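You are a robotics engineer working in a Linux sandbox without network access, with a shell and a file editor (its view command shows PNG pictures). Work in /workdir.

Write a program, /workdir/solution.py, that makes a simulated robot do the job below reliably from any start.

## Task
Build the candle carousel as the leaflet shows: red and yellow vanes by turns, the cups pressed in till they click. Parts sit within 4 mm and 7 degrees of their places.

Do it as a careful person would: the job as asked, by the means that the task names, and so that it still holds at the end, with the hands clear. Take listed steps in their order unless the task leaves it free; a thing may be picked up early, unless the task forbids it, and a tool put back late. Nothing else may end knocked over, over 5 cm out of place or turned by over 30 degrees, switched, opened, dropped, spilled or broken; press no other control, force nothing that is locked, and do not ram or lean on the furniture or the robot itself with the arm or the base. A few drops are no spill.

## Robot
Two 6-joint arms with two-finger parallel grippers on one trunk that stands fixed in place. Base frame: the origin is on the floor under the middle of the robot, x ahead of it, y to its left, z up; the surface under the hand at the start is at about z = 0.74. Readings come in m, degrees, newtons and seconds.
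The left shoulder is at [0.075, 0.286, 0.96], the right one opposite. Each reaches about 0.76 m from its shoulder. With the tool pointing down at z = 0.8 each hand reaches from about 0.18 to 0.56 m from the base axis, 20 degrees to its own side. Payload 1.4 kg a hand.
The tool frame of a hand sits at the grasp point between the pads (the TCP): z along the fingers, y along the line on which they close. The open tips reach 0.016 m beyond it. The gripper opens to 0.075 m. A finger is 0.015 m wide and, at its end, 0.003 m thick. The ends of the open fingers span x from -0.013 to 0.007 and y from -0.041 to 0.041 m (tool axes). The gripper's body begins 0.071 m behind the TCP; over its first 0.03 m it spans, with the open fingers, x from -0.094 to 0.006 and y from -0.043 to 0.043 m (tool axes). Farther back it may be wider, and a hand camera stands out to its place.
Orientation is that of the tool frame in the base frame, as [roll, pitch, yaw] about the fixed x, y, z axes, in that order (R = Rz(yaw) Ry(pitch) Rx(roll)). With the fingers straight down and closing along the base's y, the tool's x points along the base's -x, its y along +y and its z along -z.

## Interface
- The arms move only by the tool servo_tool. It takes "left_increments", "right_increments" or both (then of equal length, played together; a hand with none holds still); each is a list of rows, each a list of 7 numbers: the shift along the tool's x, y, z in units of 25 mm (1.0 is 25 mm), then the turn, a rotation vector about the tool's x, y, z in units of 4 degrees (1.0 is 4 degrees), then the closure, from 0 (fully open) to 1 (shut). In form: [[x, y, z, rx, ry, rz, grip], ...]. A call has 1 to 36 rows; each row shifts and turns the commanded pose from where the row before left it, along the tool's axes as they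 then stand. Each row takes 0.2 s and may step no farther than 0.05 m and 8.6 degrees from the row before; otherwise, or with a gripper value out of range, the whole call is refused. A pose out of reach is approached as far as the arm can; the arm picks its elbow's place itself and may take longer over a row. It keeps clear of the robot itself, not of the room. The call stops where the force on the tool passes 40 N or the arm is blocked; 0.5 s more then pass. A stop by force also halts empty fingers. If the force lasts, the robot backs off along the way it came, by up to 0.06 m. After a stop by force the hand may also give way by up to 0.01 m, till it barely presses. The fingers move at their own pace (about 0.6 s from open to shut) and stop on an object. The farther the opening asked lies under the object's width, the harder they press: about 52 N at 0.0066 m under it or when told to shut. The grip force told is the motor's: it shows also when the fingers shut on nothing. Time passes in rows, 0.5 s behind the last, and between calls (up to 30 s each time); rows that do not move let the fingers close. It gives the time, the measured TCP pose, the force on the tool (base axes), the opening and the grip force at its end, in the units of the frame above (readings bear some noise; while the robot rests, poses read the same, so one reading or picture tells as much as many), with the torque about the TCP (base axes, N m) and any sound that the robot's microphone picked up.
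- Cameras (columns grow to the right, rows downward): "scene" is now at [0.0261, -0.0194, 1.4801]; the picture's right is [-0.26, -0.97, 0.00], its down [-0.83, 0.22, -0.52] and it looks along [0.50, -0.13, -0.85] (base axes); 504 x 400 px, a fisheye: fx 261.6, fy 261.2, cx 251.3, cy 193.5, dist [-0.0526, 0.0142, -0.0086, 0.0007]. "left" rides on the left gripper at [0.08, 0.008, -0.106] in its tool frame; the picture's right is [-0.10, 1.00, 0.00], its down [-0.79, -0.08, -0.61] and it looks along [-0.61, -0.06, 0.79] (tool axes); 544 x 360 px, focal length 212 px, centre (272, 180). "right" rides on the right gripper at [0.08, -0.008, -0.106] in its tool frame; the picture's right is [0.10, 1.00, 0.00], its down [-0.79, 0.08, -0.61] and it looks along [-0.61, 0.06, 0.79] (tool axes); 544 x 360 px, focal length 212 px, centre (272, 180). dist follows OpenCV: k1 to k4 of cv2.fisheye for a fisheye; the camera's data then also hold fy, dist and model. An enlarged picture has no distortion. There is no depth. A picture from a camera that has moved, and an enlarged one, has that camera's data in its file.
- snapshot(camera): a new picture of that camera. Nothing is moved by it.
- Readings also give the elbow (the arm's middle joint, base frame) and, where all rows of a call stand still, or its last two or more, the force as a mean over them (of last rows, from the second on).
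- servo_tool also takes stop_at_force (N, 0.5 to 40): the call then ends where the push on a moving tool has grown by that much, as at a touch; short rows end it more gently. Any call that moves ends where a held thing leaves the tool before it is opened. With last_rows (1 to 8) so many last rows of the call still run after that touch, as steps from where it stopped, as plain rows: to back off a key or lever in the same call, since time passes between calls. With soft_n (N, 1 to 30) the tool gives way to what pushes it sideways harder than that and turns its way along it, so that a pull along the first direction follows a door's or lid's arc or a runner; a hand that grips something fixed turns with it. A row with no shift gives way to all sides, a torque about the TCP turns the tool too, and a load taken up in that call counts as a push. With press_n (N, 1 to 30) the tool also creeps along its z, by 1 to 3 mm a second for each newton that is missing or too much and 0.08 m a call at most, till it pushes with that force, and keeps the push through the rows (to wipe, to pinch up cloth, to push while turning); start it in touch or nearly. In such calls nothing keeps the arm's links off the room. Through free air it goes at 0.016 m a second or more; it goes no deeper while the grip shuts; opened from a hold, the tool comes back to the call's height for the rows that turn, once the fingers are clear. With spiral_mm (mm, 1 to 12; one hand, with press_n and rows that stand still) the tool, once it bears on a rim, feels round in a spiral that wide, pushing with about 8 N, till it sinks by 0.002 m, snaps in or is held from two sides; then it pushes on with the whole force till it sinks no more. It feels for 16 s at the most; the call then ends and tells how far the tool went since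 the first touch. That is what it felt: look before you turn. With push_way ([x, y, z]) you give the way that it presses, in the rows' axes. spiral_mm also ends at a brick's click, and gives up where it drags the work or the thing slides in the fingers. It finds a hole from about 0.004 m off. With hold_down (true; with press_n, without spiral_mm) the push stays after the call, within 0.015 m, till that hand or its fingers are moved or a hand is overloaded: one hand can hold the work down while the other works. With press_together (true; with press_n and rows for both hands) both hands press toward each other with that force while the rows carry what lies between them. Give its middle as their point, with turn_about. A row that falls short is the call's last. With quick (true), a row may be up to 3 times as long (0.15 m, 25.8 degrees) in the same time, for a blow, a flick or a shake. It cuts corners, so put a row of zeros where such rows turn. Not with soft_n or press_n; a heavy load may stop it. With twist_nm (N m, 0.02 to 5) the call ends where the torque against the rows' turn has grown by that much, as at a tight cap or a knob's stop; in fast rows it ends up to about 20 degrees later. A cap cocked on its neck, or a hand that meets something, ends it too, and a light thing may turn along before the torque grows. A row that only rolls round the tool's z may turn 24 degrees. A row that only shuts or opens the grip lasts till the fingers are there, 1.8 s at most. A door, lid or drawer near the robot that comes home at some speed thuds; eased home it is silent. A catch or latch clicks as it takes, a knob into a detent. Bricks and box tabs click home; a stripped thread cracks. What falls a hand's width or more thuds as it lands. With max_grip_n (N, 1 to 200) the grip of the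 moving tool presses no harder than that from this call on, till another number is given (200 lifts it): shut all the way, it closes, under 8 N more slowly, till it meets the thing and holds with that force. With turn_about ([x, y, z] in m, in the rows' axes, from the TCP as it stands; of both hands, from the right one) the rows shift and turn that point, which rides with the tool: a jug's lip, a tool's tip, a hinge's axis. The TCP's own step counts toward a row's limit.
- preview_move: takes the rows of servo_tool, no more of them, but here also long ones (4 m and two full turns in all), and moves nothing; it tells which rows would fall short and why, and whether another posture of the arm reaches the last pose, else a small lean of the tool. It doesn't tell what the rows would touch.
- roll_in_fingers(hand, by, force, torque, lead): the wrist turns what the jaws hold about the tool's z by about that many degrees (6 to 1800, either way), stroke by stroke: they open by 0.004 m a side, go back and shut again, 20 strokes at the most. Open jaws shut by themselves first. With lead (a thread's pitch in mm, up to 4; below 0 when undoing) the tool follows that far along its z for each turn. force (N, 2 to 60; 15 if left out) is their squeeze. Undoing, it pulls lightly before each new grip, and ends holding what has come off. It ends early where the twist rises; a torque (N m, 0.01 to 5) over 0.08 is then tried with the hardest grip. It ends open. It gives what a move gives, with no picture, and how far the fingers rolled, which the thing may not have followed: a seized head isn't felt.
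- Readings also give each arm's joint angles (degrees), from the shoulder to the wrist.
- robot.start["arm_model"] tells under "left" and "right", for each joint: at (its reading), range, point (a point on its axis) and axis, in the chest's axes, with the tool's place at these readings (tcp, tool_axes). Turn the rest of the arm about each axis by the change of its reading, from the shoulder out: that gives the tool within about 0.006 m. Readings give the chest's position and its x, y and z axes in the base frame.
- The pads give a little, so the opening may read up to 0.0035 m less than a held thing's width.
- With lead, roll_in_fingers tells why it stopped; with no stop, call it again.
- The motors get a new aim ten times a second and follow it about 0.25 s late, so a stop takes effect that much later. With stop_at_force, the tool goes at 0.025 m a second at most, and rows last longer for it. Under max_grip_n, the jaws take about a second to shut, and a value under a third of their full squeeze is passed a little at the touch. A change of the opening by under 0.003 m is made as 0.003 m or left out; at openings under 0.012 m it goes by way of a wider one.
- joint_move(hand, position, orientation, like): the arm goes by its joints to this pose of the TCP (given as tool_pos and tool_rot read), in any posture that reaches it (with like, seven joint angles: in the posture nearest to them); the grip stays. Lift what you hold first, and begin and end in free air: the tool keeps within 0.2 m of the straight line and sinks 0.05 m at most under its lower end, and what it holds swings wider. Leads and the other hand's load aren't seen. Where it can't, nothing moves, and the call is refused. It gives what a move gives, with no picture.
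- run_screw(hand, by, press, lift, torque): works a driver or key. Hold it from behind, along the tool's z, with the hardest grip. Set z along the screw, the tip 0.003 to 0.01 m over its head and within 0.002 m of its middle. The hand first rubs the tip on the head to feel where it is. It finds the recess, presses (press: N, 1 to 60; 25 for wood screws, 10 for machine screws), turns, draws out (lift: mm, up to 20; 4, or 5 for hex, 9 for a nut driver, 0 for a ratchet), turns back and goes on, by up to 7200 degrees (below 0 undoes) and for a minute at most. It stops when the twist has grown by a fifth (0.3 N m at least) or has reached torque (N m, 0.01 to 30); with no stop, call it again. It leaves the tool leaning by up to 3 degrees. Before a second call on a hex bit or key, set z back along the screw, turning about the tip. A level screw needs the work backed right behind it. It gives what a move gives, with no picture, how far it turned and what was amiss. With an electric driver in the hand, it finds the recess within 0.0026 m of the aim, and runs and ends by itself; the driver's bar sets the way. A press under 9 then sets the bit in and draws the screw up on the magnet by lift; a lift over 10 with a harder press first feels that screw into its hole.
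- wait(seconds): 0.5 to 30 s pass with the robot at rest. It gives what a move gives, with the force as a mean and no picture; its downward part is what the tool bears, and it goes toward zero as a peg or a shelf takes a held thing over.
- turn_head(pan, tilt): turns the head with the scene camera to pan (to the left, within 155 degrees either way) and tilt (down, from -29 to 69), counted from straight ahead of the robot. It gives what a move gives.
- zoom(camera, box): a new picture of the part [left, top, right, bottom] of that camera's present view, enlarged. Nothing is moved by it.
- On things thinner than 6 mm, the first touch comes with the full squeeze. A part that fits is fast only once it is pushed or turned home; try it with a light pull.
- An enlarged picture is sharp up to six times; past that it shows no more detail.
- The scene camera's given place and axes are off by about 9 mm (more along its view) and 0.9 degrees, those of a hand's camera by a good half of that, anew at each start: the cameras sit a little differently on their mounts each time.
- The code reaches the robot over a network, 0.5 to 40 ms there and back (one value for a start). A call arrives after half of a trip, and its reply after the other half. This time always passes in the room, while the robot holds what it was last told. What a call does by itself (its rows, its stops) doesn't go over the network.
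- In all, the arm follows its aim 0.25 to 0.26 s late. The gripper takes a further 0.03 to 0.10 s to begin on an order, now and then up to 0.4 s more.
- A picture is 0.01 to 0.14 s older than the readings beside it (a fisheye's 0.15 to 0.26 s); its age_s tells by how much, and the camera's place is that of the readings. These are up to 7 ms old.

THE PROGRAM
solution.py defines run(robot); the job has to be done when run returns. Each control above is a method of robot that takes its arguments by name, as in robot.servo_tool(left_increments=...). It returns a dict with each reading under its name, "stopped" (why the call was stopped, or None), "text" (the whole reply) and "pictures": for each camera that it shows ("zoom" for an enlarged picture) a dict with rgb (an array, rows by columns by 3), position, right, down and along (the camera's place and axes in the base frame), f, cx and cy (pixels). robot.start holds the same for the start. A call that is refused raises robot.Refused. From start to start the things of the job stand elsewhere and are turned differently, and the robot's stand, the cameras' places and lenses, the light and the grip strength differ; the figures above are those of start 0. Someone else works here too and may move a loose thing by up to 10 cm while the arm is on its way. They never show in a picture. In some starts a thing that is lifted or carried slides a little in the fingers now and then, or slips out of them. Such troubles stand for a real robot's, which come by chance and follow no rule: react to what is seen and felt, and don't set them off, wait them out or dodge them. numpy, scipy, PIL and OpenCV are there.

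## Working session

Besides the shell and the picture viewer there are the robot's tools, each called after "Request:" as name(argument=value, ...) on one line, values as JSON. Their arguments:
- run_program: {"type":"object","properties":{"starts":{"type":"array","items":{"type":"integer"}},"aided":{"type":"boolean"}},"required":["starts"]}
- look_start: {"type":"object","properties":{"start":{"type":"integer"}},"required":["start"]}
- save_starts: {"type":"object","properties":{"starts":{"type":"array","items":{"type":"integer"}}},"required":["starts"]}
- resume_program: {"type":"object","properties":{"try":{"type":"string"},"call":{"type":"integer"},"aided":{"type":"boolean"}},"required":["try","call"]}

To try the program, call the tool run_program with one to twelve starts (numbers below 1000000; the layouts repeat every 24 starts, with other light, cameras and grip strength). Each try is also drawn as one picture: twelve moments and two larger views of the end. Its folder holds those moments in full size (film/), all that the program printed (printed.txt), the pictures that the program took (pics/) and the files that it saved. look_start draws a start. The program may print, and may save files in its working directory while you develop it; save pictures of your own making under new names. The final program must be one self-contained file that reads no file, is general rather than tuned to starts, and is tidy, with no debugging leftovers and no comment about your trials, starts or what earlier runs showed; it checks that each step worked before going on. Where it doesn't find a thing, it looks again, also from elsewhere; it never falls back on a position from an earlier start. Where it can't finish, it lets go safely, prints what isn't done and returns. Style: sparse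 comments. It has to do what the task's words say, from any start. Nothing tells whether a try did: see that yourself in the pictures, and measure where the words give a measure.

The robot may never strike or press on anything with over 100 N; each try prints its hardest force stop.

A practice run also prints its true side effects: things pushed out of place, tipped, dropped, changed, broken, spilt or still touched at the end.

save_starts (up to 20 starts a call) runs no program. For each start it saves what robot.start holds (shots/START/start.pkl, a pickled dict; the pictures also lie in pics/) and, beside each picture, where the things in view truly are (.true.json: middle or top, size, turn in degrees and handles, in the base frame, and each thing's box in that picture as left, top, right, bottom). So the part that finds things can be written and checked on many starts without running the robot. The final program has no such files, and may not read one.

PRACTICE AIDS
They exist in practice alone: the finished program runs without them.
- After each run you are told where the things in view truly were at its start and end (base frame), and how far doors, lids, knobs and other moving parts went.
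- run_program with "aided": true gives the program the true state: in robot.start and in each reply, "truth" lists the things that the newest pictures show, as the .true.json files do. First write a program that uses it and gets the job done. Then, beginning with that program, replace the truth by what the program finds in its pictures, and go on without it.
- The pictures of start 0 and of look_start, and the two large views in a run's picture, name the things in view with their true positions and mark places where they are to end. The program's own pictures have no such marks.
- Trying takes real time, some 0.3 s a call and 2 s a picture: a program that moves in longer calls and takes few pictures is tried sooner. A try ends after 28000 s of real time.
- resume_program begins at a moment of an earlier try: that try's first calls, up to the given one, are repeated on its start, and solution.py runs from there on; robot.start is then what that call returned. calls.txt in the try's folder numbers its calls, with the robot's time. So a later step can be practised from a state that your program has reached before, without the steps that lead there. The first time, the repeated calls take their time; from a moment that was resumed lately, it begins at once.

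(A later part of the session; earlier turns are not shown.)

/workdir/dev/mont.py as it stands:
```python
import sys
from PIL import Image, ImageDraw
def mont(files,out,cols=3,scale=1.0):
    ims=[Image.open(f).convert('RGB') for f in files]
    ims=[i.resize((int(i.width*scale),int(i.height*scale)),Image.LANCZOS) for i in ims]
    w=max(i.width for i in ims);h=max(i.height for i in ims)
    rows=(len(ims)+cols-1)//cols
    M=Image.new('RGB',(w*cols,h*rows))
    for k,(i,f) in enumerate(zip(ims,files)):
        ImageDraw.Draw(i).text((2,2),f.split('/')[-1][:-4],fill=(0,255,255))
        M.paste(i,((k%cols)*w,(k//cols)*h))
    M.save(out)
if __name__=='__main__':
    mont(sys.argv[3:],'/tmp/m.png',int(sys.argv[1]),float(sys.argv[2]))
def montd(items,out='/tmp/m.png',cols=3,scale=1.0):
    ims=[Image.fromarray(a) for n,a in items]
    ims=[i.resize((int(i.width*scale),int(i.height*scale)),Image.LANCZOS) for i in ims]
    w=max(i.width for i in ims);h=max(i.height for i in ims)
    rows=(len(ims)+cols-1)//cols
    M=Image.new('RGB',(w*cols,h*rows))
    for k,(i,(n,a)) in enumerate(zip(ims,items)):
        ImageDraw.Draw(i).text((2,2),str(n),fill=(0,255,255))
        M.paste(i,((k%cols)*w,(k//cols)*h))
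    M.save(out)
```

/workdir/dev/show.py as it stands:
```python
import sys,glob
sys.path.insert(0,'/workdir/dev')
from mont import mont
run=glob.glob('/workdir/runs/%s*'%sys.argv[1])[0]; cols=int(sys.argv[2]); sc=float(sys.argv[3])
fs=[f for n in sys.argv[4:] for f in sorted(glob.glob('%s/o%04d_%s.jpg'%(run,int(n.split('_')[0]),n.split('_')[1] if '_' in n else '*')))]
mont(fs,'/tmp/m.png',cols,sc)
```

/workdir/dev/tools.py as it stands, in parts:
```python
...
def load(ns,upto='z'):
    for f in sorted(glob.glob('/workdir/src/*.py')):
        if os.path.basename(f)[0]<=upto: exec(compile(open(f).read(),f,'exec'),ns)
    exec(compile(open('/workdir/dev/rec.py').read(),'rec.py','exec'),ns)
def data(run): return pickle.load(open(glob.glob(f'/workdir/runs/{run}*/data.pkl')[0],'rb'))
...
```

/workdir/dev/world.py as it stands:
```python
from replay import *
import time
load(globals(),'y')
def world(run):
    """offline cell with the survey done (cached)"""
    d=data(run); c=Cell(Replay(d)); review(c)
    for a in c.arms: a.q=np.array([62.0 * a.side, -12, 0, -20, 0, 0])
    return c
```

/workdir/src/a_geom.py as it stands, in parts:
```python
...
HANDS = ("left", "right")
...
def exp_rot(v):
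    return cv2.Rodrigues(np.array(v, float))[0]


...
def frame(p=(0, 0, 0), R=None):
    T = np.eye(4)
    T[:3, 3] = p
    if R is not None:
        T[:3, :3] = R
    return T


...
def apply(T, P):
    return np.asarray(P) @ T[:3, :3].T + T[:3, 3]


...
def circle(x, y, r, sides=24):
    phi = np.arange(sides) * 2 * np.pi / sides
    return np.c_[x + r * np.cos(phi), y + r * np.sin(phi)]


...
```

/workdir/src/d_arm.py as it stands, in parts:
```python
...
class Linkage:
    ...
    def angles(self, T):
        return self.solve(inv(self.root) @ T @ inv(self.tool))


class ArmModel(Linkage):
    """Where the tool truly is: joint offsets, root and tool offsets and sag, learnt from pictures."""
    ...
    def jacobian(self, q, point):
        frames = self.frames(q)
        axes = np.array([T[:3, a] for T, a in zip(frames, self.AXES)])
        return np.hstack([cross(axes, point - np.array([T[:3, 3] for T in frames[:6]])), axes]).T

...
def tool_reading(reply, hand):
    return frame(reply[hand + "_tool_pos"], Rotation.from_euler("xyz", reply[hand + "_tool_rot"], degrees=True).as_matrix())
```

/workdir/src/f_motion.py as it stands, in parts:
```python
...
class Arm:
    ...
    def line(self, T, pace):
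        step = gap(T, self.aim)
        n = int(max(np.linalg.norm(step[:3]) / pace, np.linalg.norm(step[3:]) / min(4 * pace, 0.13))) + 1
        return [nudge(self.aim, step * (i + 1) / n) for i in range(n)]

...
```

```bash
cd /workdir && cut -c1-200 runs/018_start2/log.txt | grep -v -E "observe|misfit" | tail -60; echo ======; cut -c1-200 runs/018_start3/log.txt | grep -v -E "observe" | tail -75
```

```text
218 274 over False 0.71 12.94 0.59
219 275 enter 0.64 10.61 0.66 F [-0.9 -0.2 1.1] lag [2.6 0.6 2.2]
220 276 enter 1.14 6.17 0.65 F [-1.5 1.0 0.8] lag [1.6 1.7 2.2]
221 277 down 2.23 0.36 0.44 F [0.80 -0.80 0.60] lag [0.6 1.8 0.8]
222 278 bear 3 1.49 -0.17 0.37 F [-0.3 0.4 3.6]
223 279 rest 2.38 0.32 0.33 F [-0.20 0.30 0.20] lag [0.6 1.9 0.9]
231 284 final 1.51 0.73 0.80 ([0.468, 0.071, 0.793], 0, 110.0, [0.768, 0.818])
237 293 carousel [0.73 0.68 0.69 0.67] [0.46 0.04] [48.5, -169.5]
238 295 CHECKPOINT 238 pumpkin
238 295 ROUTE pumpkin 1.41 right 0.63 [-1.2 -6.8 32.8]  right 0.78 [-6.9 0.0 32.8] lean 50.02 50.01
240 300 closer pumpkin 0.46 [-1.5 0.1 1.1 -1.5 0.2 -0.6]
245 309 at grasp [0.35 -0.72 0.67 -0.23 -0.10 -0.10]
246 310 closed pumpkin 31.80 32.60 25.90
250 313 load 0.53 [-0.2 0.0 -1.6 0.4 1.2 1.2] 31.80
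251 314 CHECKPOINT 251 pumpkin
251 314 ROUTE pumpkin 0.70 right 0.00 [-1.4 -6.3 31.5]  right 0.70 [-1.4 -6.3 31.5] lean 48.16 51.15
257 321 over True 0.57 24.78 0.46
262 331 over True 1.16 21.34 0.30
268 335 over False 0.95 15.91 0.20
273 338 over True 0.48 13.71 0.51
274 339 enter 0.77 7.80 0.67 F [-0.60 -0.60 -0.30] lag [4.2 -0.8 0.4]
275 340 enter 1.26 5.41 0.74 F [-0.70 -0.40 0.20] lag [5.2 -0.3 1.2]
276 341 down 0.22 1.51 0.67 F [-1.6 -0.9 0.6] lag [4.4 -1.5 -1.3]
277 342 bear 3 0.50 -0.88 0.63 F [-0.9 -0.6 3.5]
278 343 rest 0.27 -0.14 0.32 F [-1.9 0.5 0.7] lag [4.0 -0.7 0.4]
286 348 final 0.41 0.03 1.14 ([0.481, 0.001, 0.793], 0, 159.0, [0.768, 0.818])
292 359 carousel [0.73 0.66 0.69 0.61 0.69] [0.46 0.04] [48.6, -168.8]
293 361 CHECKPOINT 293 cup
293 361 ROUTE cup 1.18 left 0.52 [-0.8 -4.4 35.8]  left 0.66 [-4.5 0.0 35.8] lean 29.96 30.00
295 365 closer cup 0.75 [1.3 3.0 2.7 0.7 0.2 2.2]
300 370 at grasp [1.0 -0.6 0.3 -0.7 0.0 -0.0]
301 371 closed cup 22.90 24.00 41.70
305 373 load 0.58 [1.6 0.2 -1.4 0.7 0.9 1.7] 22.90
306 375 CHECKPOINT 306 cup
306 375 ROUTE cup 0.50 left 0.00 [-0.4 -2.9 35.3]  left 0.50 [-0.4 -2.9 35.3] lean 31.20 30.86
309 384 over True 0.94 26.07 0.23
314 392 over True 0.97 20.86 0.20
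315 393 over True 0.37 16.25 0.20
318 394 over True 0.35 12.61 0.34
319 395 enter 0.46 7.96 0.29 F [-0.20 -0.40 -0.40] lag [-1.5 2.8 -3.4]
320 396 enter 0.12 5.95 0.29 F [-0.60 -0.10 0.20] lag [-1.6 2.8 -3.7]
321 397 down 0.61 0.55 0.34 F [-0.4 0.7 3.2] lag [-2.1 2.9 -5.2]
322 398 bear 6 0.79 -0.39 0.22 F [-2.1 0.8 7.9]
323 400 bear 12 1.84 -1.32 0.28 F [-0.9 1.5 15.9]
324 401 TEXT servo_tool heard: snap
324 401 bear 18 4.62 -3.61 0.62 F [-0.4 -0.8 19.9]
325 403 bear 24 9.33 -7.61 1.49 F [-2.1 0.8 24.5]
326 404 bear 30 11.24 -11.32 1.81 F [-2.4 1.7 30.8]
327 405 TEXT servo_tool stops so far: 1 | stopped in row 1 (left hand): the arm was blocked; the commanded pose is now the measured one
327 405 rest 1.29 -1.19 0.50 F [0.4 -0.5 5.0] lag [-0.3 1.7 1.8]
330 406 TEXT servo_tool stops so far: 1
331 407 TEXT servo_tool stops so far: 1
332 408 TEXT servo_tool stops so far: 1
332 408 TROUBLE the left hand was stopped (it met something)
333 409 TEXT servo_tool stops so far: 1
334 410 TEXT servo_tool stops so far: 1
335 411 TEXT servo_tool stops so far: 1
336 412 TEXT servo_tool stops so far: 1
337 416 TEXT servo_tool stops so far: 1
338 422 TEXT servo_tool stops so far: 1
======
203 223 changed pumpkin 0.97
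203 223 changed yellow vane 0.79
203 223 changed yellow vane 0.99
203 223 changed hub 0.67
207 227 CHECKPOINT 207 pumpkin
207 227 ROUTE pumpkin 0.55 right 0.00 [-6.2 -3.0 33.6]  right 0.55 [-6.2 -3.0 33.6] lean 47.55 51.34
210 231 over True 1.03 25.71 0.55
214 236 misfit 4.69 22.33 2.87
216 239 over True 1.16 19.05 0.70
220 242 over True 0.90 15.21 0.49
222 242 misfit 0.88 15.07 0.83
225 245 over True 0.19 11.95 0.15
226 246 enter 0.48 11.15 0.15 F [0.40 0.90 1.00] lag [-0.7 1.9 -0.2]
227 246 enter 0.69 8.17 0.31 F [0.40 0.40 0.50] lag [-1.2 1.3 -2.2]
228 247 enter 0.52 5.24 0.22 F [-0.20 -0.70 0.80] lag [-0.8 1.3 -1.2]
229 248 down 0.56 -0.03 0.37 F [0.4 -1.3 0.8] lag [-1.6 0.9 -2.2]
230 249 bear 3 0.37 -1.07 0.29 F [-0.3 -0.3 4.6]
231 250 rest 2.25 -0.01 0.86 F [-2.2 -1.3 0.6] lag [-2.8 0.1 -2.1]
233 250 misfit 0.33 0.85 1.21
239 255 final 0.42 0.18 1.11 ([0.507, 0.053, 0.793], 0, 155.0, [0.768, 0.818])
245 264 carousel [0.59 0.69 0.59] [0.48 0.08] [90.8, 67.2]
245 264 changed hub 0.68
249 273 CHECKPOINT 249 pumpkin
249 273 ROUTE pumpkin 1.31 right 0.51 [-2.4 -6.5 32.8]  right 0.79 [-6.9 0.0 32.8] lean 50.03 50.26
251 278 closer pumpkin 0.46 [-6.3 1.5 0.7 -1.0 0.7 -0.3]
258 287 at grasp [-0.7 -0.6 1.0 0.4 -0.5 0.2]
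259 289 closed pumpkin 32.10 32.60 20.60
263 291 load 0.50 [-0.7 -0.3 -0.6 0.5 1.7 0.2] 32.10
264 292 CHECKPOINT 264 pumpkin
264 292 ROUTE pumpkin 0.68 right 0.00 [-2.8 -7.3 31.7]  right 0.68 [-2.8 -7.3 31.7] lean 48.29 51.93
265 295 TEXT servo_tool stopped in row 5 (right hand): the held thing left the tool; the commanded pose is now the measured one
265 295 TROUBLE the right arm was stopped on its way (stopped in row 5 (right hand): the held thing left the tool; the commanded pose is now the measured one)
268 297 load 0.11 [-37.8 1.4 1.3 -1.6 -54.1 -0.4] 0.80
275 303 carousel [0.60 0.69 0.58] [0.48 0.08] [90.8, 67.2]
277 306 CHECKPOINT 277 pumpkin
277 306 ROUTE pumpkin 2.48 right 1.69 [-6.8 -1.2 32.8]  right 0.79 [-6.9 0.0 32.8] lean 50.11 50.27
279 310 closer pumpkin 0.64 [-12.5 -14.6 3.6 0.0 1.8 -5.3]
280 314 CHECKPOINT 280 pumpkin
280 314 ROUTE pumpkin 1.72 right 0.93 [-6.5 -2.4 32.8]  right 0.79 [-6.9 0.0 32.8] lean 48.46 50.27
282 315 closer pumpkin 0.60 [0.9 1.2 -0.1 -0.9 -0.3 0.1]
288 320 at grasp [-0.13 -0.43 -0.48 0.13 0.27 0.05]
289 322 closed pumpkin 32.10 32.60 20.60
292 325 TROUBLE the right hand was stopped (it met something)
295 327 load 0.55 [0.8 0.3 -1.0 -0.1 0.9 0.7] 32.10
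299 327 carousel [0.59 0.69 0.58] [0.48 0.08] [90.8, 67.2]
299 327 changed yellow vane 0.56
302 334 CHECKPOINT 302 pumpkin
302 334 ROUTE pumpkin 0.63 right 0.00 [-5.8 -2.1 32.7]  right 0.63 [-5.8 -2.1 32.7] lean 46.94 51.16
307 344 over True 1.89 25.16 0.10
311 348 misfit 4.44 20.73 2.16
315 352 over True 0.67 19.31 0.17
316 353 over True 0.46 16.34 0.48
318 353 misfit 0.58 16.59 0.55
324 358 over False 0.46 11.67 0.42
325 359 enter 0.50 11.57 0.42 F [0.2 0.7 1.2] lag [-1.3 -4.5 0.5]
326 360 enter 1.10 9.91 0.69 F [-0.90 0.00 0.90] lag [-2.0 -5.2 -3.2]
327 360 enter 1.18 9.30 1.08 F [-0.6 -0.3 2.3] lag [-2.2 -6.4 -6.2]
331 363 over True 0.23 17.56 0.64
333 363 misfit 0.72 16.66 0.65
337 367 over True 0.44 13.45 0.27
338 368 enter 1.36 14.64 0.31 F [-0.30 -0.30 0.80] lag [-2.0 -2.9 -0.3]
339 369 enter 2.84 10.84 0.88 F [-0.8 0.6 1.1] lag [-4.1 -4.7 -4.8]
340 370 enter 0.63 5.44 0.37 F [-0.7 -1.2 0.4] lag [-4.3 -5.2 -4.0]
341 370 down 0.34 0.60 0.28 F [0.60 -0.10 -0.20] lag [-4.2 -5.0 -5.6]
342 372 bear 3 0.57 -1.71 0.19 F [0.7 -0.2 3.9]
343 373 rest 0.50 -0.56 0.49 F [0.10 -0.50 0.90] lag [-4.5 -4.8 -4.4]
345 373 misfit 1.81 0.65 0.28
351 378 final 1.52 0.62 0.48 ([0.441, 0.082, 0.793], 0, 136.0, [0.768, 0.818])
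357 387 carousel [0.59 0.67 0.60 0.70] [0.48 0.08] [90.8, 65.9]
359 390 CHECKPOINT 359 pumpkin
359 390 ROUTE pumpkin 3.39 left 2.03 [2.7 7.3 31.5]  left 1.36 [-7.8 0.0 31.5] lean 19.49 60.06
361 397 closer pumpkin 0.82 [-0.5 2.4 3.2 0.9 2.7 -2.9]
362 398 TEXT servo_tool left hand out of reach, approached as far as the arm can: row 2 (row 2: the arm can't take that pose from this posture; short by 0.003 m and 1.0 degrees)
362 398 TROUBLE the left hand was stopped (out of reach)
369 407 carousel [0.59 0.67 0.60 0.70] [0.48 0.08] [90.8, 65.9]
```

```bash
cd /workdir && cat dev/replay.py dev/tools.py | head -80; cat > dev/t_lag.py <<'EOF'
from world import *
import pickle
def series(run,hand):
    d=pickle.load(open('/workdir/runs/%s/data.pkl'%run,'rb')); s=d['start']
    m=ArmModel(s['arm_model'][hand],frame(s['chest position'],np.array(s['chest axes']).T))
    aim=tool_reading(s,hand); out=[]
    for name,kw,st,text,n,tr in d['L']:
        if name=='servo_tool' and hand+'_increments' in kw:
            path=[]
            for r in kw[hand+'_increments']:
                aim=aim@frame(np.array(r[:3])*.025,exp_rot(np.radians(np.array(r[3:6])*4))); path.append(m.angles(aim))
            rd=tool_reading(st,hand); stop=bool(st['stopped']) or 'out of reach' in text
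            out.append(dict(n=n,t=st['time_s'],path=np.array(path),qc=m.angles(aim),q=m.angles(rd),F=np.array(st[hand+'_contact_force']),stop=stop,aim=aim,rd=rd,op=st[hand+'_opening'],ja=np.array(st[hand+'_joint angles']),tq=np.array(st[hand+'_ft_torque'])))
            if stop: aim=rd
    return m,out
if __name__=='__main__':
    np.set_printoptions(precision=2,suppress=True,linewidth=200,floatmode='fixed',sign=' ')
    m,o=series(sys.argv[1],sys.argv[2]); a,b=int(sys.argv[3]),int(sys.argv[4])
    for p,x in zip(o,o[1:]):
        if a<=x['n']<=b: print(x['n'],len(x['path']),'dc',x['qc']-p['qc'],'dq',x['q']-p['q'],'e',x['qc']-x['q'],'F%.0f'%np.linalg.norm(x['F']))
EOF
cd dev && python3 t_lag.py 018_start1 right 76 146
```

```text
from tools import *
class Replay:
    """offline robot: zooms come from the recording with the nearest box, else are resampled from the tiles"""
    def __init__(s,d):
        s.start=d['start']; s.d=d; s.Z=[(np.array(l[1]['box']),p[1]) for l,p in zip([l for l in d['L'] if l[0]=='zoom'],[p for p in d['P'] if 'dist' not in p[1]]) if l[1]['camera']=='scene']
        s.state=[l[2] for l in d['L'] if l[0]=='turn_head'][0]; s.full=[p[1] for p in d['P'] if 'dist' in p[1]][0]; s.n=0
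    def servo_tool(s,**k): return s.state
    def turn_head(s,**k): return s.state
    def snapshot(s,**k): return {'pictures':{'scene':s.full}}
    def zoom(s,camera,box):
        b=np.array(box); s.n+=1
        def cost(z):
            c=z[0]; m=(b[:2]+b[2:])/2; out=max(0,*(c[:2]-m+min(22,(b[2]-b[0])/2.5)),*(m-c[2:]+min(22,(b[2]-b[0])/2.5)))
            return out*10+abs((c[2]-c[0])-(b[2]-b[0]))*.5+.1*np.abs(c-b).max()
        return {'pictures':{'zoom':min(s.Z,key=cost)[1]}}
def truths(d): return list({(t['name'],tuple(t['centre'])):t for p in d['P'] for t in p[3] or []}.values())
import sys,pickle,glob,os
sys.path.insert(0,'/workdir/dev')
import numpy as np, cv2
from mont import montd
np.set_printoptions(precision=2,suppress=True,linewidth=170)
def load(ns,upto='z'):
    for f in sorted(glob.glob('/workdir/src/*.py')):
        if os.path.basename(f)[0]<=upto: exec(compile(open(f).read(),f,'exec'),ns)
    exec(compile(open('/workdir/dev/rec.py').read(),'rec.py','exec'),ns)
def data(run): return pickle.load(open(glob.glob(f'/workdir/runs/{run}*/data.pkl')[0],'rb'))
def overlay(sights,scale=1,flip=False,crop=False):
    im=np.clip(sights[0].picture.rgb,0,255).astype(np.uint8); im=cv2.resize(im,None,fx=scale,fy=scale,interpolation=cv2.INTER_CUBIC)
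    for s in sights:
        s.match(4)
        if not len(s.points): continue
        s.pull(1.0)
        for u,q in zip(s.pixels,s.support):
            cv2.circle(im,tuple(np.round(((u+0.5)*scale-0.5)*16).astype(int).tolist()),14,(0,255,0) if q>0.3 else (0,80,255),-1,cv2.LINE_AA,4)
    if crop:
        u=np.vstack([s.pixels for s in sights if len(s.points)])*scale; a=np.maximum(u.min(0)-20,0).astype(int); b=(u.max(0)+20).astype(int); im=im[a[1]:b[1],a[0]:b[0]]
    return im[::-1,::-1].copy() if flip else im
def shapefit(ns,build,par,sig,sights,iters=4,reach=5,verbose=True):
    """joint fit of shape parameters (dict) and free poses"""
    bld=lambda p,key: build(p) if key is None else build(p,key)
    apply=ns['apply']; keys=[k for k in par if sig.get(k,sig['*'])>0]; p0=dict(par)
    free=list({id(g): g for s in sights for g in (s.camera, s.body) if g.known is not None}.values())
    slot={id(g):slice(6*i,6*i+6) for i,g in enumerate(free)}; n=6*len(free)
    for it in range(iters):
        SH={key:(bld(par,key),[bld({**par,k:par[k]+1e-3},key) for k in keys]) for key in {getattr(s,'key',None) for s in sights}}
        H=np.zeros((n+len(keys),)*2); b=np.zeros(n+len(keys)); rs=[]
        for g in free:
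            H[slot[id(g)],slot[id(g)]]+=g.known; b[slot[id(g)]]+=g.known@ns['gap'](g.prior,g.pose)
        for i,k in enumerate(keys):
            w=1/sig.get(k,sig['*'])**2; H[n+i,n+i]+=w; b[n+i]+=w*(p0[k]-par[k])
        for s in sights:
            sh,ds=SH[getattr(s,'key',None)]; s.shape=sh; s.match(reach)
            if not len(s.points): continue
            r,w,Jb,Jc=s.pull(max(1.2,reach*0.45)); J=np.zeros((len(r),len(b))); rs.append(s.score)
            for g,P in ((s.body,Jb),(s.camera,Jc)):
                if g.known is not None: J[:,slot[id(g)]]+=P
            for i,d in enumerate(ds):
                dP=np.zeros((len(r),3))
                for j in np.unique(s.solid):
                    m=s.solid==j; dv=(d.drawn[j].vertices-sh.drawn[j].vertices)[sh.drawn[j].edges[s.edge[m]]]
                    dP[m]=dv[:,0]*(1-s.along[m])+dv[:,1]*s.along[m]
                J[:,n+i]=((dP@s.body.pose[:3,:3].T)*Jb[:,:3]).sum(1)/1e-3
            w=w*4
            H+=J.T@(J*w[:,None]); b+=J.T@(r*w)
        C=np.linalg.inv(H); st=C@b
        for g in free: g.pose=ns['nudge'](g.pose,st[slot[id(g)]])
        par={**par,**{k:par[k]+st[n+i] for i,k in enumerate(keys)}}
    for s in sights: s.shape=bld(par,getattr(s,'key',None))
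    if verbose: print('score %.2f'%np.mean(rs),' '.join('%s=%.2f(%.2f)'%(k,par[k],C[n+i,n+i]**.5) for i,k in enumerate(keys)))
    return par
76 23 dc [ 40.13  21.28 -40.92  -8.96  73.58  90.42] dq [ 39.50  20.66 -41.05  -8.11  72.75  90.93] e [ 0.41 -0.14 -0.62 -0.82  0.38 -0.26] F2
77 1 dc [ 0.70 -0.07  0.75 -2.51 -0.25 -0.89] dq [ 0.73  0.02 -0.02 -1.56 -0.03 -0.87] e [ 0.38 -0.23  0.15 -1.78  0.16 -0.28] F2
78 1 dc [-0.11  0.17  0.15 -0.28  0.08  0.08] dq [-0.01 -0.01  0.03 -0.12  0.02  0.03] e [ 0.28 -0.05  0.27 -1.94  0.22 -0.23] F1
79 1 dc [-0.11  0.08  0.30 -0.35  0.08  0.08] dq [ 0.01  0.03 -0.02 -0.12  0.00  0.02] e [ 0.16  0.00  0.60 -2.17  0.29 -0.16] F1
80 1 dc [-0.11 -0.04  0.51 -0.44  0.08  0.08] dq [-0.06  0.05  0.34 -0.51 -0.02 -0.01] e [ 0.11 -0.09  0.77 -2.10  0.39 -0.07] F1
85 1 dc [-0.26  0.28  0.76 -0.95  0.19  0.20] dq [-0.19  0.18  1.20 -1.30  0.18  0.02] e [ 0.03  0.01  0.32 -1.74  0.40  0.11] F0
86 1 dc [-0.31  0.26 -0.37  0.21  0.22  0.24] dq [-0.03  0.10  0.08 -0.06  0.01  0.00] e [-0.24  0.18 -0.13 -1.48  0.61  0.34] F1
87 1 dc [-0.32  0.30 -0.64  0.45  0.23  0.24] dq [-0.56  0.57 -0.24  0.22  0.43  0.45] e [ 0.00 -0.09 -0.53 -1.25  0.41  0.14] F3
88 1 dc [-0.13 -0.36  0.09 -0.39  0.27 -0.47] dq [-0.06 -0.14  0.04 -0.31  0.16 -0.31] e [-0.07 -0.31 -0.47 -1.33  0.52 -0.02] F1
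89 1 dc [ 0.04  0.01 -0.53  0.50 -0.03 -0.03] dq [ 0.04  0.10 -0.19 -0.11  0.09  0.03] e [-0.08 -0.39 -0.81 -0.73  0.40 -0.08] F2
90 1 dc [ 0.01 -0.22 -0.07  0.29 -0.01 -0.01] dq [-0.03 -0.03 -0.12  0.16  0.02  0.02] e [-0.04 -0.59 -0.75 -0.60  0.38 -0.11] F2
91 1 dc [ 0.02 -0.10  0.75 -0.66 -0.02 -0.02] dq [ 0.02  0.01  0.02 -0.15  0.00  0.01] e [-0.03 -0.71 -0.02 -1.11  0.36 -0.14] F2
92 1 dc [ 0.02 -0.19  0.77 -0.59 -0.01 -0.02] dq [ 0.11 -0.06  0.70 -0.57 -0.09 -0.11] e [-0.12 -0.83  0.05 -1.13  0.43 -0.05] F2
95 1 dc [-0.01  0.05  0.43 -0.48  0.01  0.01] dq [-0.09 -0.00  0.49 -0.35  0.05  0.05] e [-0.04 -0.78 -0.01 -1.25  0.39 -0.08] F1
96 1 dc [-0.03  0.17 -0.28  0.12  0.02  0.02] dq [ 0.05  0.06 -0.10  0.12 -0.07  0.00] e [-0.12 -0.67 -0.20 -1.26  0.48 -0.06] F2
97 1 dc [ 0.00  0.19 -0.34  0.15 -0.00 -0.00] dq [ 0.01 -0.06  0.11 -0.15  0.03 -0.05] e [-0.13 -0.42 -0.65 -0.95  0.45 -0.02] F2
98 1 dc [-0.02  0.16 -0.27  0.11  0.01  0.01] dq [-0.02  0.03 -0.04  0.02  0.02  0.02] e [-0.13 -0.29 -0.87 -0.86  0.45 -0.02] F2
99 1 dc [-0.02  0.14 -0.25  0.11  0.02  0.02] dq [-0.05  0.04 -0.16  0.13  0.03  0.04] e [-0.10 -0.18 -0.96 -0.88  0.43 -0.04] F2
100 1 dc [-0.03  0.12 -0.14  0.03  0.02  0.02] dq [-0.01  0.02 -0.03  0.01  0.00  0.00] e [-0.12 -0.09 -1.07 -0.87  0.45 -0.02] F1
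101 1 dc [-0.02  0.30  0.55 -0.84  0.01  0.01] dq [-0.03  0.04 -0.03 -0.22  0.05  0.07] e [-0.11  0.17 -0.49 -1.49  0.42 -0.08] F3
102 1 dc [-0.01  0.19  1.50 -1.68  0.01  0.01] dq [ 0.05  0.22  0.53 -1.88  0.09 -0.09] e [-0.17  0.13  0.48 -1.30  0.33  0.01] F2
103 1 dc [-0.33  0.07  0.94  0.10  0.53 -0.04] dq [-0.26  0.01  0.65 -1.28  0.79 -0.19] e [-0.23  0.18  0.77  0.08  0.07  0.17] F1
104 2 dc [ 0.91  0.95 -4.61  3.36 -0.66 -0.71] dq [ 0.42  1.08 -2.97  3.96 -0.49 -0.36] e [ 0.26  0.04 -0.88 -0.52 -0.10 -0.18] F2
107 1 dc [ 0.38 -0.17  0.06 -0.02 -0.27 -0.29] dq [ 0.43  0.06 -0.13  0.20 -0.21 -0.17] e [ 0.21 -0.19 -0.69 -0.73 -0.16 -0.30] F3
108 4 dc [ 0.00 -0.97 -5.51  6.48  0.00  0.00] dq [ 0.04 -0.11 -5.59  6.61  0.01 -0.03] e [ 0.17 -1.05 -0.61 -0.87 -0.17 -0.27] F2
116 9 dc [-0.68 -2.45  8.63 -7.11  0.63 -0.06] dq [ 0.08 -3.91  7.97 -7.07  0.18 -0.08] e [-0.60  0.41  0.05 -0.91  0.28 -0.26] F1
117 1 dc [-0.30  1.09  0.20 -1.19  0.22  0.23] dq [-0.48  1.32  0.05 -0.55  0.09 -0.13] e [-0.42  0.18  0.21 -1.55  0.41  0.10] F1
118 1 dc [-0.27 -0.41  0.67 -1.15  0.43  0.18] dq [-0.31 -0.06  0.58 -0.73  0.03  0.06] e [-0.38 -0.17  0.30 -1.97  0.81  0.22] F2
119 1 dc [-0.03 -0.34  0.19 -0.57  0.42  0.13] dq [-0.15 -0.08  0.48 -1.05  0.37  0.03] e [-0.27 -0.42  0.00 -1.49  0.85  0.32] F2
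120 1 dc [ 0.14 -0.10 -0.58  0.63 -0.11 -0.11] dq [ 0.04  0.05 -0.18  0.41  0.11  0.02] e [-0.17 -0.57 -0.40 -1.27  0.63  0.19] F2
121 1 dc [ 0.10  0.11 -0.88  0.75 -0.07 -0.07] dq [ 0.05  0.06 -0.51  0.32 -0.02 -0.02] e [-0.12 -0.53 -0.77 -0.84  0.59  0.14] F1
122 1 dc [ 0.11 -0.06 -0.27  0.29 -0.08 -0.08] dq [ 0.12 -0.12 -0.08  0.08 -0.00  0.01] e [-0.13 -0.47 -0.96 -0.63  0.51  0.05] F1
127 1 dc [ 0.24  0.11  0.65 -0.84 -0.18 -0.18] dq [ 0.09  0.03  0.04 -0.24 -0.12 -0.12] e [ 0.02 -0.39 -0.35 -1.23  0.45 -0.00] F2
128 1 dc [ 0.21 -0.08  0.71 -0.70 -0.16 -0.15] dq [ 0.04  0.03  0.15 -0.48  0.12 -0.02] e [ 0.19 -0.50  0.21 -1.45  0.17 -0.14] F1
129 1 dc [ 0.11 -0.30  1.01 -0.75 -0.08 -0.08] dq [ 0.09 -0.13  0.96 -0.61 -0.01 -0.03] e [ 0.21 -0.66  0.25 -1.59  0.10 -0.19] F2
130 1 dc [ 0.04  0.22  0.47 -0.71 -0.03 -0.03] dq [ 0.07  0.09  0.47 -0.58 -0.05 -0.06] e [ 0.18 -0.52  0.25 -1.71  0.13 -0.16] F1
133 1 dc [ 0.07  0.30  0.38 -0.70 -0.05 -0.05] dq [ 0.05  0.05  0.43 -0.82  0.02 -0.04] e [ 0.19 -0.27  0.20 -1.59  0.06 -0.17] F2
134 1 dc [-0.02 -0.03  0.43 -0.40  0.01  0.01] dq [ 0.02  0.05  0.11 -0.28  0.00  0.01] e [ 0.16 -0.35  0.52 -1.71  0.07 -0.17] F1
135 1 dc [-0.03 -0.15  0.51 -0.35  0.02  0.02] dq [-0.02 -0.12  0.69 -0.45  0.00 -0.01] e [ 0.14 -0.38  0.33 -1.60  0.09 -0.14] F1
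136 1 dc [-0.04  0.05 -0.24  0.20  0.03  0.03] dq [-0.02  0.01 -0.02  0.01  0.01  0.01] e [ 0.12 -0.34  0.11 -1.42  0.11 -0.12] F1
137 1 dc [-0.04  0.05 -0.23  0.20  0.03  0.03] dq [ 0.00  0.00  0.00  0.00  0.00  0.00] e [ 0.08 -0.29 -0.12 -1.22  0.14 -0.09] F1
138 1 dc [-0.04  0.05 -0.23  0.20  0.03  0.03] dq [-0.15  0.03 -0.02  0.01  0.03  0.03] e [ 0.19 -0.27 -0.33 -1.02  0.14 -0.10] F2
139 1 dc [-0.05  0.25  0.36 -0.59  0.04  0.03] dq [ 0.08  0.08  0.00 -0.18  0.03  0.03] e [ 0.06 -0.10  0.03 -1.44  0.15 -0.09] F1
140 1 dc [-0.04  0.24  1.03 -1.26  0.03  0.03] dq [ 0.03 -0.01  0.93 -1.18 -0.07 -0.06] e [-0.02  0.14  0.13 -1.51  0.25 -0.00] F1
141 1 dc [-0.02  0.03  0.56 -0.58  0.02  0.02] dq [ 0.01 -0.04  0.82 -1.03 -0.08  0.01] e [-0.06  0.22 -0.13 -1.06  0.35  0.01] F0
142 14 dc [ -0.00   6.00   8.08 -14.08   0.00   0.00] dq [ -0.02   5.54   7.97 -14.04  -0.14  -0.20] e [-0.04  0.68 -0.02 -1.11  0.49  0.21] F2
143 4 dc [ 0.01  1.05  0.79  2.62 -0.65 -0.02] dq [-0.01  0.50 -0.07  0.10  0.10  0.40] e [-0.02  1.24  0.84  1.41 -0.26 -0.20] F2
144 3 dc [-0.01 -1.05 -0.79 -2.62  0.65  0.02] dq [-0.10 -0.12  0.03 -0.16 -0.05 -0.04] e [ 0.07  0.31  0.02 -1.04  0.43 -0.15] F1
```

```bash
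cd /workdir/dev && cat > t_lag2.py <<'EOF'
from t_lag import *
import matplotlib; matplotlib.use('Agg'); import matplotlib.pyplot as plt
fig,ax=plt.subplots(3,6,figsize=(20,10))
for run,hand in [('018_start1','right'),('018_start2','right'),('018_start3','right'),('018_start1','left')]:
    m,o=series(run,hand); m.errors[:]=0; R=[]
    for p,x in zip(o,o[1:]):
        if x['stop'] or p['stop'] or np.linalg.norm(x['F'])>4 or not np.isfinite(x['qc']).all(): continue
        J=m.jacobian(x['q'],x['rd'][:3,3]); tau=J.T@np.r_[x['F'],x['tq']]
        R.append((x['qc']-x['q'],x['q']-p['q'],tau,x['qc']-p['q'],np.full(6,x['op'])))
    R=np.array(R)
    for j in range(6):
        ax[0,j].plot(R[:,0,j],R[:,2,j],'.',ms=3); ax[0,j].set_title('tau vs e %d'%j)
        ax[1,j].plot(np.clip(R[:,1,j],-2,2),R[:,0,j],'.',ms=3); ax[1,j].set_title('e vs dq')
        ax[2,j].plot(np.clip(R[:,3,j],-3,3),np.clip(R[:,1,j],-3,3),'.',ms=3); ax[2,j].set_title('dq vs e_pre')
for a in ax.ravel(): a.grid()
plt.tight_layout(); plt.savefig('/tmp/m.png',dpi=70)
EOF
python3 t_lag2.py
```

```text
Traceback (most recent call last):
  File "/workdir/dev/t_lag2.py", line 2, in <module>
    import matplotlib; matplotlib.use('Agg'); import matplotlib.pyplot as plt
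    ^^^^^^^^^^^^^^^^^
ModuleNotFoundError: No module named 'matplotlib'
```

```bash
cd /workdir/dev && cat > plot.py <<'EOF'
import numpy as np, cv2
COL=[(200,0,0),(0,140,0),(0,0,220),(0,140,200),(160,0,160),(90,90,90)]
def panel(sets,title='',w=260,h=240,line=False):
    im=np.full((h,w,3),255,np.uint8); A=np.vstack([np.c_[x,y] for x,y in sets]); lo,hi=np.nanmin(A,0),np.nanmax(A,0); d=(hi-lo)+1e-9; lo=lo-.04*d; hi=hi+.04*d
    P=lambda x,y:(int((x-lo[0])/(hi[0]-lo[0])*w),int(h-(y-lo[1])/(hi[1]-lo[1])*h))
    for k in (0,1):
        st=10**np.floor(np.log10(d[k]/2.5)); st*=1 if d[k]/st<8 else 2 if d[k]/st<16 else 5
        for v in np.arange(np.ceil(lo[k]/st),hi[k]/st)*st:
            a,b=(P(v,lo[1]),P(v,hi[1])) if k==0 else (P(lo[0],v),P(hi[0],v)); cv2.line(im,a,b,(140,)*3 if abs(v)<1e-9 else (225,)*3); cv2.putText(im,'%g'%round(v,4),(a[0]+1,a[1]-2),0,.33,(0,0,0),1,16)
    for i,(x,y) in enumerate(sets):
        pts=[P(a,b) for a,b in zip(x,y) if np.isfinite(a+b)]
        for p in pts: cv2.circle(im,p,1,COL[i%6],-1)
        if line: cv2.polylines(im,[np.int32(pts)],False,COL[i%6],1,16)
    cv2.putText(im,title,(30,12),0,.42,(0,0,0),1,16); cv2.rectangle(im,(0,0),(w-1,h-1),(0,0,0)); return im
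def show(rows): cv2.imwrite('/tmp/m.png',np.vstack([np.hstack(r) for r in rows]))
EOF
cat > t_lag2.py <<'EOF'
from t_lag import *
from plot import *
S=[]
for run,hand in [('018_start1','right'),('018_start2','right'),('018_start3','right'),('018_start1','left')]:
    m,o=series(run,hand); m.errors[:]=0; R=[]
    for p,x in zip(o,o[1:]):
        if x['stop'] or p['stop'] or np.linalg.norm(x['F'])>3.5 or not np.isfinite(x['qc']).all(): continue
        J=m.jacobian(x['q'],x['rd'][:3,3]); tau=J.T@np.r_[x['F'],x['tq']]
        R.append((np.clip(x['qc']-x['q'],-3,3),x['q']-p['q'],tau,x['qc']-p['q']))
    S.append(np.array(R))
show([[panel([(R[:,0,j],R[:,2,j]) for R in S],'tau vs e %d'%j) for j in range(6)],[panel([(np.clip(R[:,1,j],-2,2),R[:,0,j]) for R in S],'e vs dq') for j in range(6)]])
EOF
python3 t_lag2.py
```

```text
(no output)
```

View /tmp/m.png

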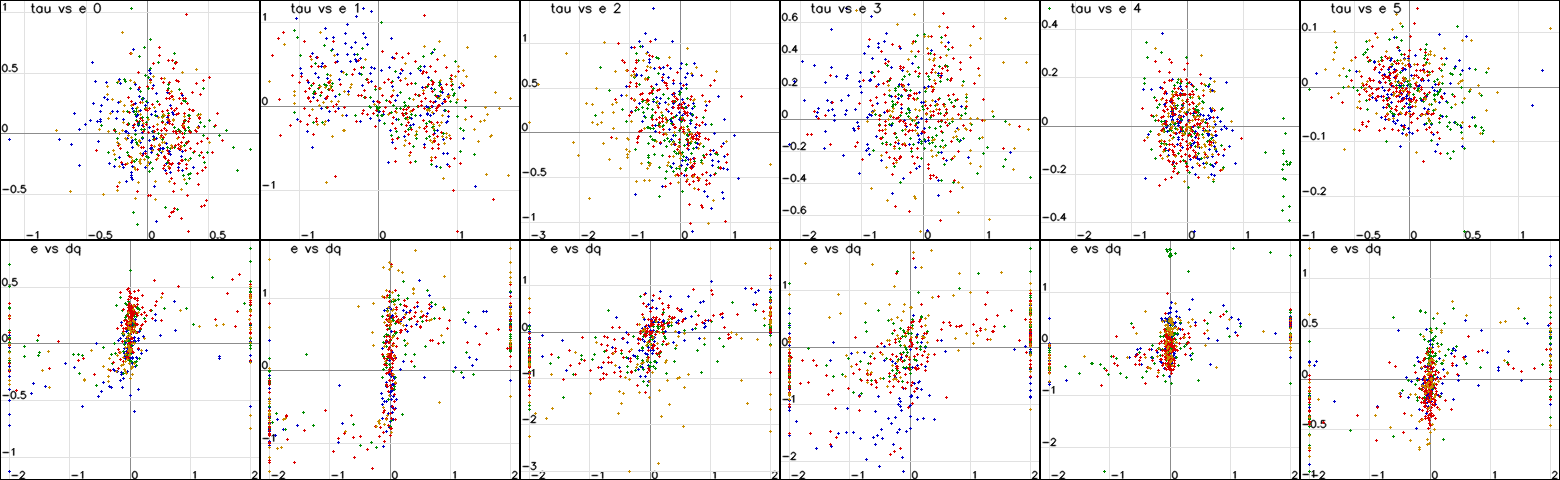

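```bash
cd /workdir/dev && cat > t_lag3.py <<'EOF'
from t_lag import *
from scipy.optimize import minimize
D=[]
for run in ['018_start1','018_start2','018_start3']:
  for hand in HANDS:
    m,o=series(run,hand); m.errors[:]=0
    for x in o: x['J']=m.jacobian(x['q'],apply(x['rd'],[0,0,.03]))[:3]*np.pi/180*1000
    D.append(o)
def sim(b,g,cr,g2):
    E=[];N=[];Q=[]
    for o in D:
        s=np.zeros(6)
        for p,x in zip(o,o[1:]):
            if not np.isfinite(x['qc']).all() or x['stop']: continue
            free=np.linalg.norm(x['F'])<3.2
            pre=x['qc']-p['q']-s; dq=x['q']-p['q']; e=x['qc']-x['q']
            pred=pre-np.clip(pre,-b,b); pred=pred+cr*np.clip(x['qc']-p['qc'],-1,1)*(pred==0)
            if free and np.linalg.norm(p['F'])<3.2 and len(x['path'])<3 and np.abs(x['qc']-p['qc']).max()>0.05 and not p['stop']:
                E.append(x['J']@(dq-pred)); N.append(x['J']@(dq-(x['qc']-p['qc']))); Q.append(dq-pred)
            if free:
                last=np.sign(x['path'][-1]-x['path'][-3]) if len(x['path'])>3 else np.sign(dq)
                moved=np.abs(dq)>0.15
                s=np.where(moved,s+(g if len(x['path'])<4 else g2)*(e-b*last-s),np.clip(s,e-b,e+b))
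    return np.array(E),np.array(N),np.array(Q)
f=lambda p:np.minimum(np.abs(sim(p[:6],p[6],p[7],p[8])[2]),.8).mean(0)@[1,1,1,.6,.5,.2]
r=minimize(f,[.25,.8,.45,.4,.35,.3,.8,.1,.7],method='Powell',options=dict(maxfev=400,xtol=.05))
print(r.x); E,N,Q=sim(r.x[:6],*r.x[6:])
for A in (E,N): print(len(A),np.percentile(np.linalg.norm(A[:,:2],axis=1),[50,75,90,97]),np.percentile(np.abs(A[:,2]),[50,75,90,97]))
print(Q.std(0))
EOF
python3 t_lag3.py
```

```text
[0.2 0.7 0.5 0.4 0.4 0.2 0.6 0.1 0.4]
412 [0.9 1.5 2.4 3.8] [0.7 1.4 2.6 4.0]
412 [1.1 1.9 3.8 6.1] [ 1.3  3.0  6.0 11.0]
[0.1 0.2 0.2 0.3 0.1 0.1]
```

```bash
cd /workdir && ls runs/018_start2 runs/018_start2/film | head -40 | tr '\n' ' '; cd dev; python3 t_lag.py 018_start2 left 316 340; grep -E "^3(1[0-9]|2[0-9]|3[0-9]) .*(observe|misfit)" ../runs/018_start2/log.txt; python3 show.py 018_start2 2 1 317 329
```

```text
runs/018_start2: calls.txt ck0063.pkl ck0074.pkl ck0087.pkl ck0129.pkl ck0145.pkl ck0185.pkl ck0198.pkl ck0238.pkl ck0251.pkl ck0293.pkl ck0306.pkl data.pkl film film.png k0065_closer.pkl k0076_closer.pkl k0086_load.pkl k0093_observe.pkl k0102_observe.pkl k0116_observe.pkl k0122_observe.pkl k0131_closer.pkl k0144_load.pkl k0152_observe.pkl k0158_observe.pkl k0172_observe.pkl k0178_observe.pkl k0187_closer.pkl k0197_load.pkl k0204_observe.pkl k0212_observe.pkl k0225_observe.pkl k0231_observe.pkl k0240_closer.pkl k0250_load.pkl k0261_observe.pkl k0270_observe.pkl k0280_observe.pkl 318 1 dc [ 0.04  0.39  0.28 -0.65 -0.02 -0.04] dq [ 0.19  0.40  0.26 -0.65 -0.04 -0.08] e [ 0.07  0.55  0.52 -0.98 -0.40 -0.23] F2
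319 1 dc [ 0.05  0.42  0.24 -0.65 -0.02 -0.04] dq [-0.09  0.68 -0.10 -0.48  0.04 -0.03] e [ 0.21  0.29  0.87 -1.15 -0.46 -0.24] F1
320 1 dc [ 0.02  0.14  0.33 -0.46 -0.01 -0.01] dq [ 0.03  0.12  0.30 -0.41 -0.01 -0.03] e [ 0.20  0.30  0.90 -1.20 -0.46 -0.23] F1
321 2 dc [ 0.00  0.81  0.31 -1.12  0.00  0.00] dq [ 0.03  0.65  0.23 -0.96 -0.05 -0.01] e [ 0.17  0.46  0.98 -1.36 -0.40 -0.22] F3
322 5 dc [-0.01  2.11  1.28  2.67  0.77 -0.00] dq [ 0.03 -0.04  0.27 -0.09 -0.06 -0.05] e [ 0.13  2.61  1.99  1.40  0.43 -0.17] F8
323 5 dc [-0.01  2.10  1.27  2.63  0.78 -0.01] dq [-0.05 -0.10  0.40 -0.26  0.15  0.04] e [ 0.17  4.81  2.85  4.29  1.05 -0.21] F16
324 5 dc [-0.01  2.09  1.26  2.63  0.73  0.00] dq [ 0.04  0.15  0.10  0.34  0.18 -0.06] e [ 0.11  6.75  4.01  6.58  1.60 -0.15] F20
325 5 dc [-0.01  2.05  1.21  2.28  0.69 -0.02] dq [-0.05  0.25  0.25  0.46  0.11  0.04] e [ 0.15  8.56  4.97  8.40  2.18 -0.20] F25
326 4 dc [-0.01  1.98  1.14  1.79  0.72 -0.07] dq [ 0.07  0.32  0.26 -0.22 -0.05 -0.04] e [ 0.06 10.22  5.85 10.42  2.95 -0.23] F31
327 14 dc [  0.07 -10.33  -6.16 -12.00  -3.69   0.09] dq [ 0.04 -0.63 -0.63 -1.03 -0.64  0.15] e [ 0.10  0.52  0.32 -0.55 -0.11 -0.29] F5
330 1 dc [-0.10 -0.52 -0.32  0.55  0.11  0.29] dq [-0.06 -0.07  0.07  0.32  0.28 -0.01] e [ 0.06  0.07 -0.07 -0.32 -0.28  0.01] F1
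331 2 dc [ 0.52 -3.23  1.71  1.64 -0.21 -0.48] dq [ 0.30 -1.42  1.62  2.21 -0.08 -0.39] e [ 0.28 -1.74  0.02 -0.89 -0.41 -0.08] F4
332 2 dc [-0.34  0.39  3.74 -4.20  0.14  0.32] dq [-0.19 -0.64  2.95 -2.70  0.10 -0.03] e [ 0.12 -0.71  0.81 -2.40 -0.38  0.26] F4
333 1 dc [ 0.00  0.00  0.00  0.00  0.00  0.00] dq [-0.10 -0.09  0.17 -0.10  0.04  0.10] e [ 0.23 -0.63  0.64 -2.30 -0.41  0.16] F3
334 4 dc [ 0.91 -5.30  2.47  3.03 -0.37 -0.85] dq [ 0.87 -4.38  2.97  1.59 -0.08 -0.55] e [ 0.26 -1.55  0.15 -0.85 -0.71 -0.13] F1
337 17 dc [ 81.32 -50.64  -5.62  48.43  13.59  25.53] dq [ 79.27 -51.90  -7.65  49.50  16.11  26.08] e [ 2.31 -0.29  2.17 -1.92 -3.23 -0.69] F2
313 391 observe ['base', 'cup'] [0.72 0.64 0.71 0.76] 0 [-1.3 -0.2 0.9 0.0 0.0 -0.0] [0.09 -0.07 0.06 -0.18 0.37 0.05] cam [-0.02 -0.74 -0.81 0.36 0.11 -0.02]
313 391 misfit 1.22 24.82 0.41
317 393 observe ['base', 'cup'] [0.69 0.65 0.87 0.75] 0 [-0.63 0.34 0.68 -0.11 0.40 -0.14] [-0.32 0.32 0.38 -0.07 -0.13 -0.85] cam [-0.25 -0.31 -0.93 0.40 0.22 -0.03]
317 393 misfit 0.31 16.54 0.33
329 405 observe ['base', 'cup'] [0.63 0.64 0.89 0.74] 0 [-0.8 -0.9 -1.7 0.4 -0.2 0.2] [-0.13 0.30 -0.02 0.70 0.51 0.86] cam [-0.7 -0.4 -1.4 0.3 0.3 -0.1]
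329 405 misfit 0.38 -0.28 0.33
```

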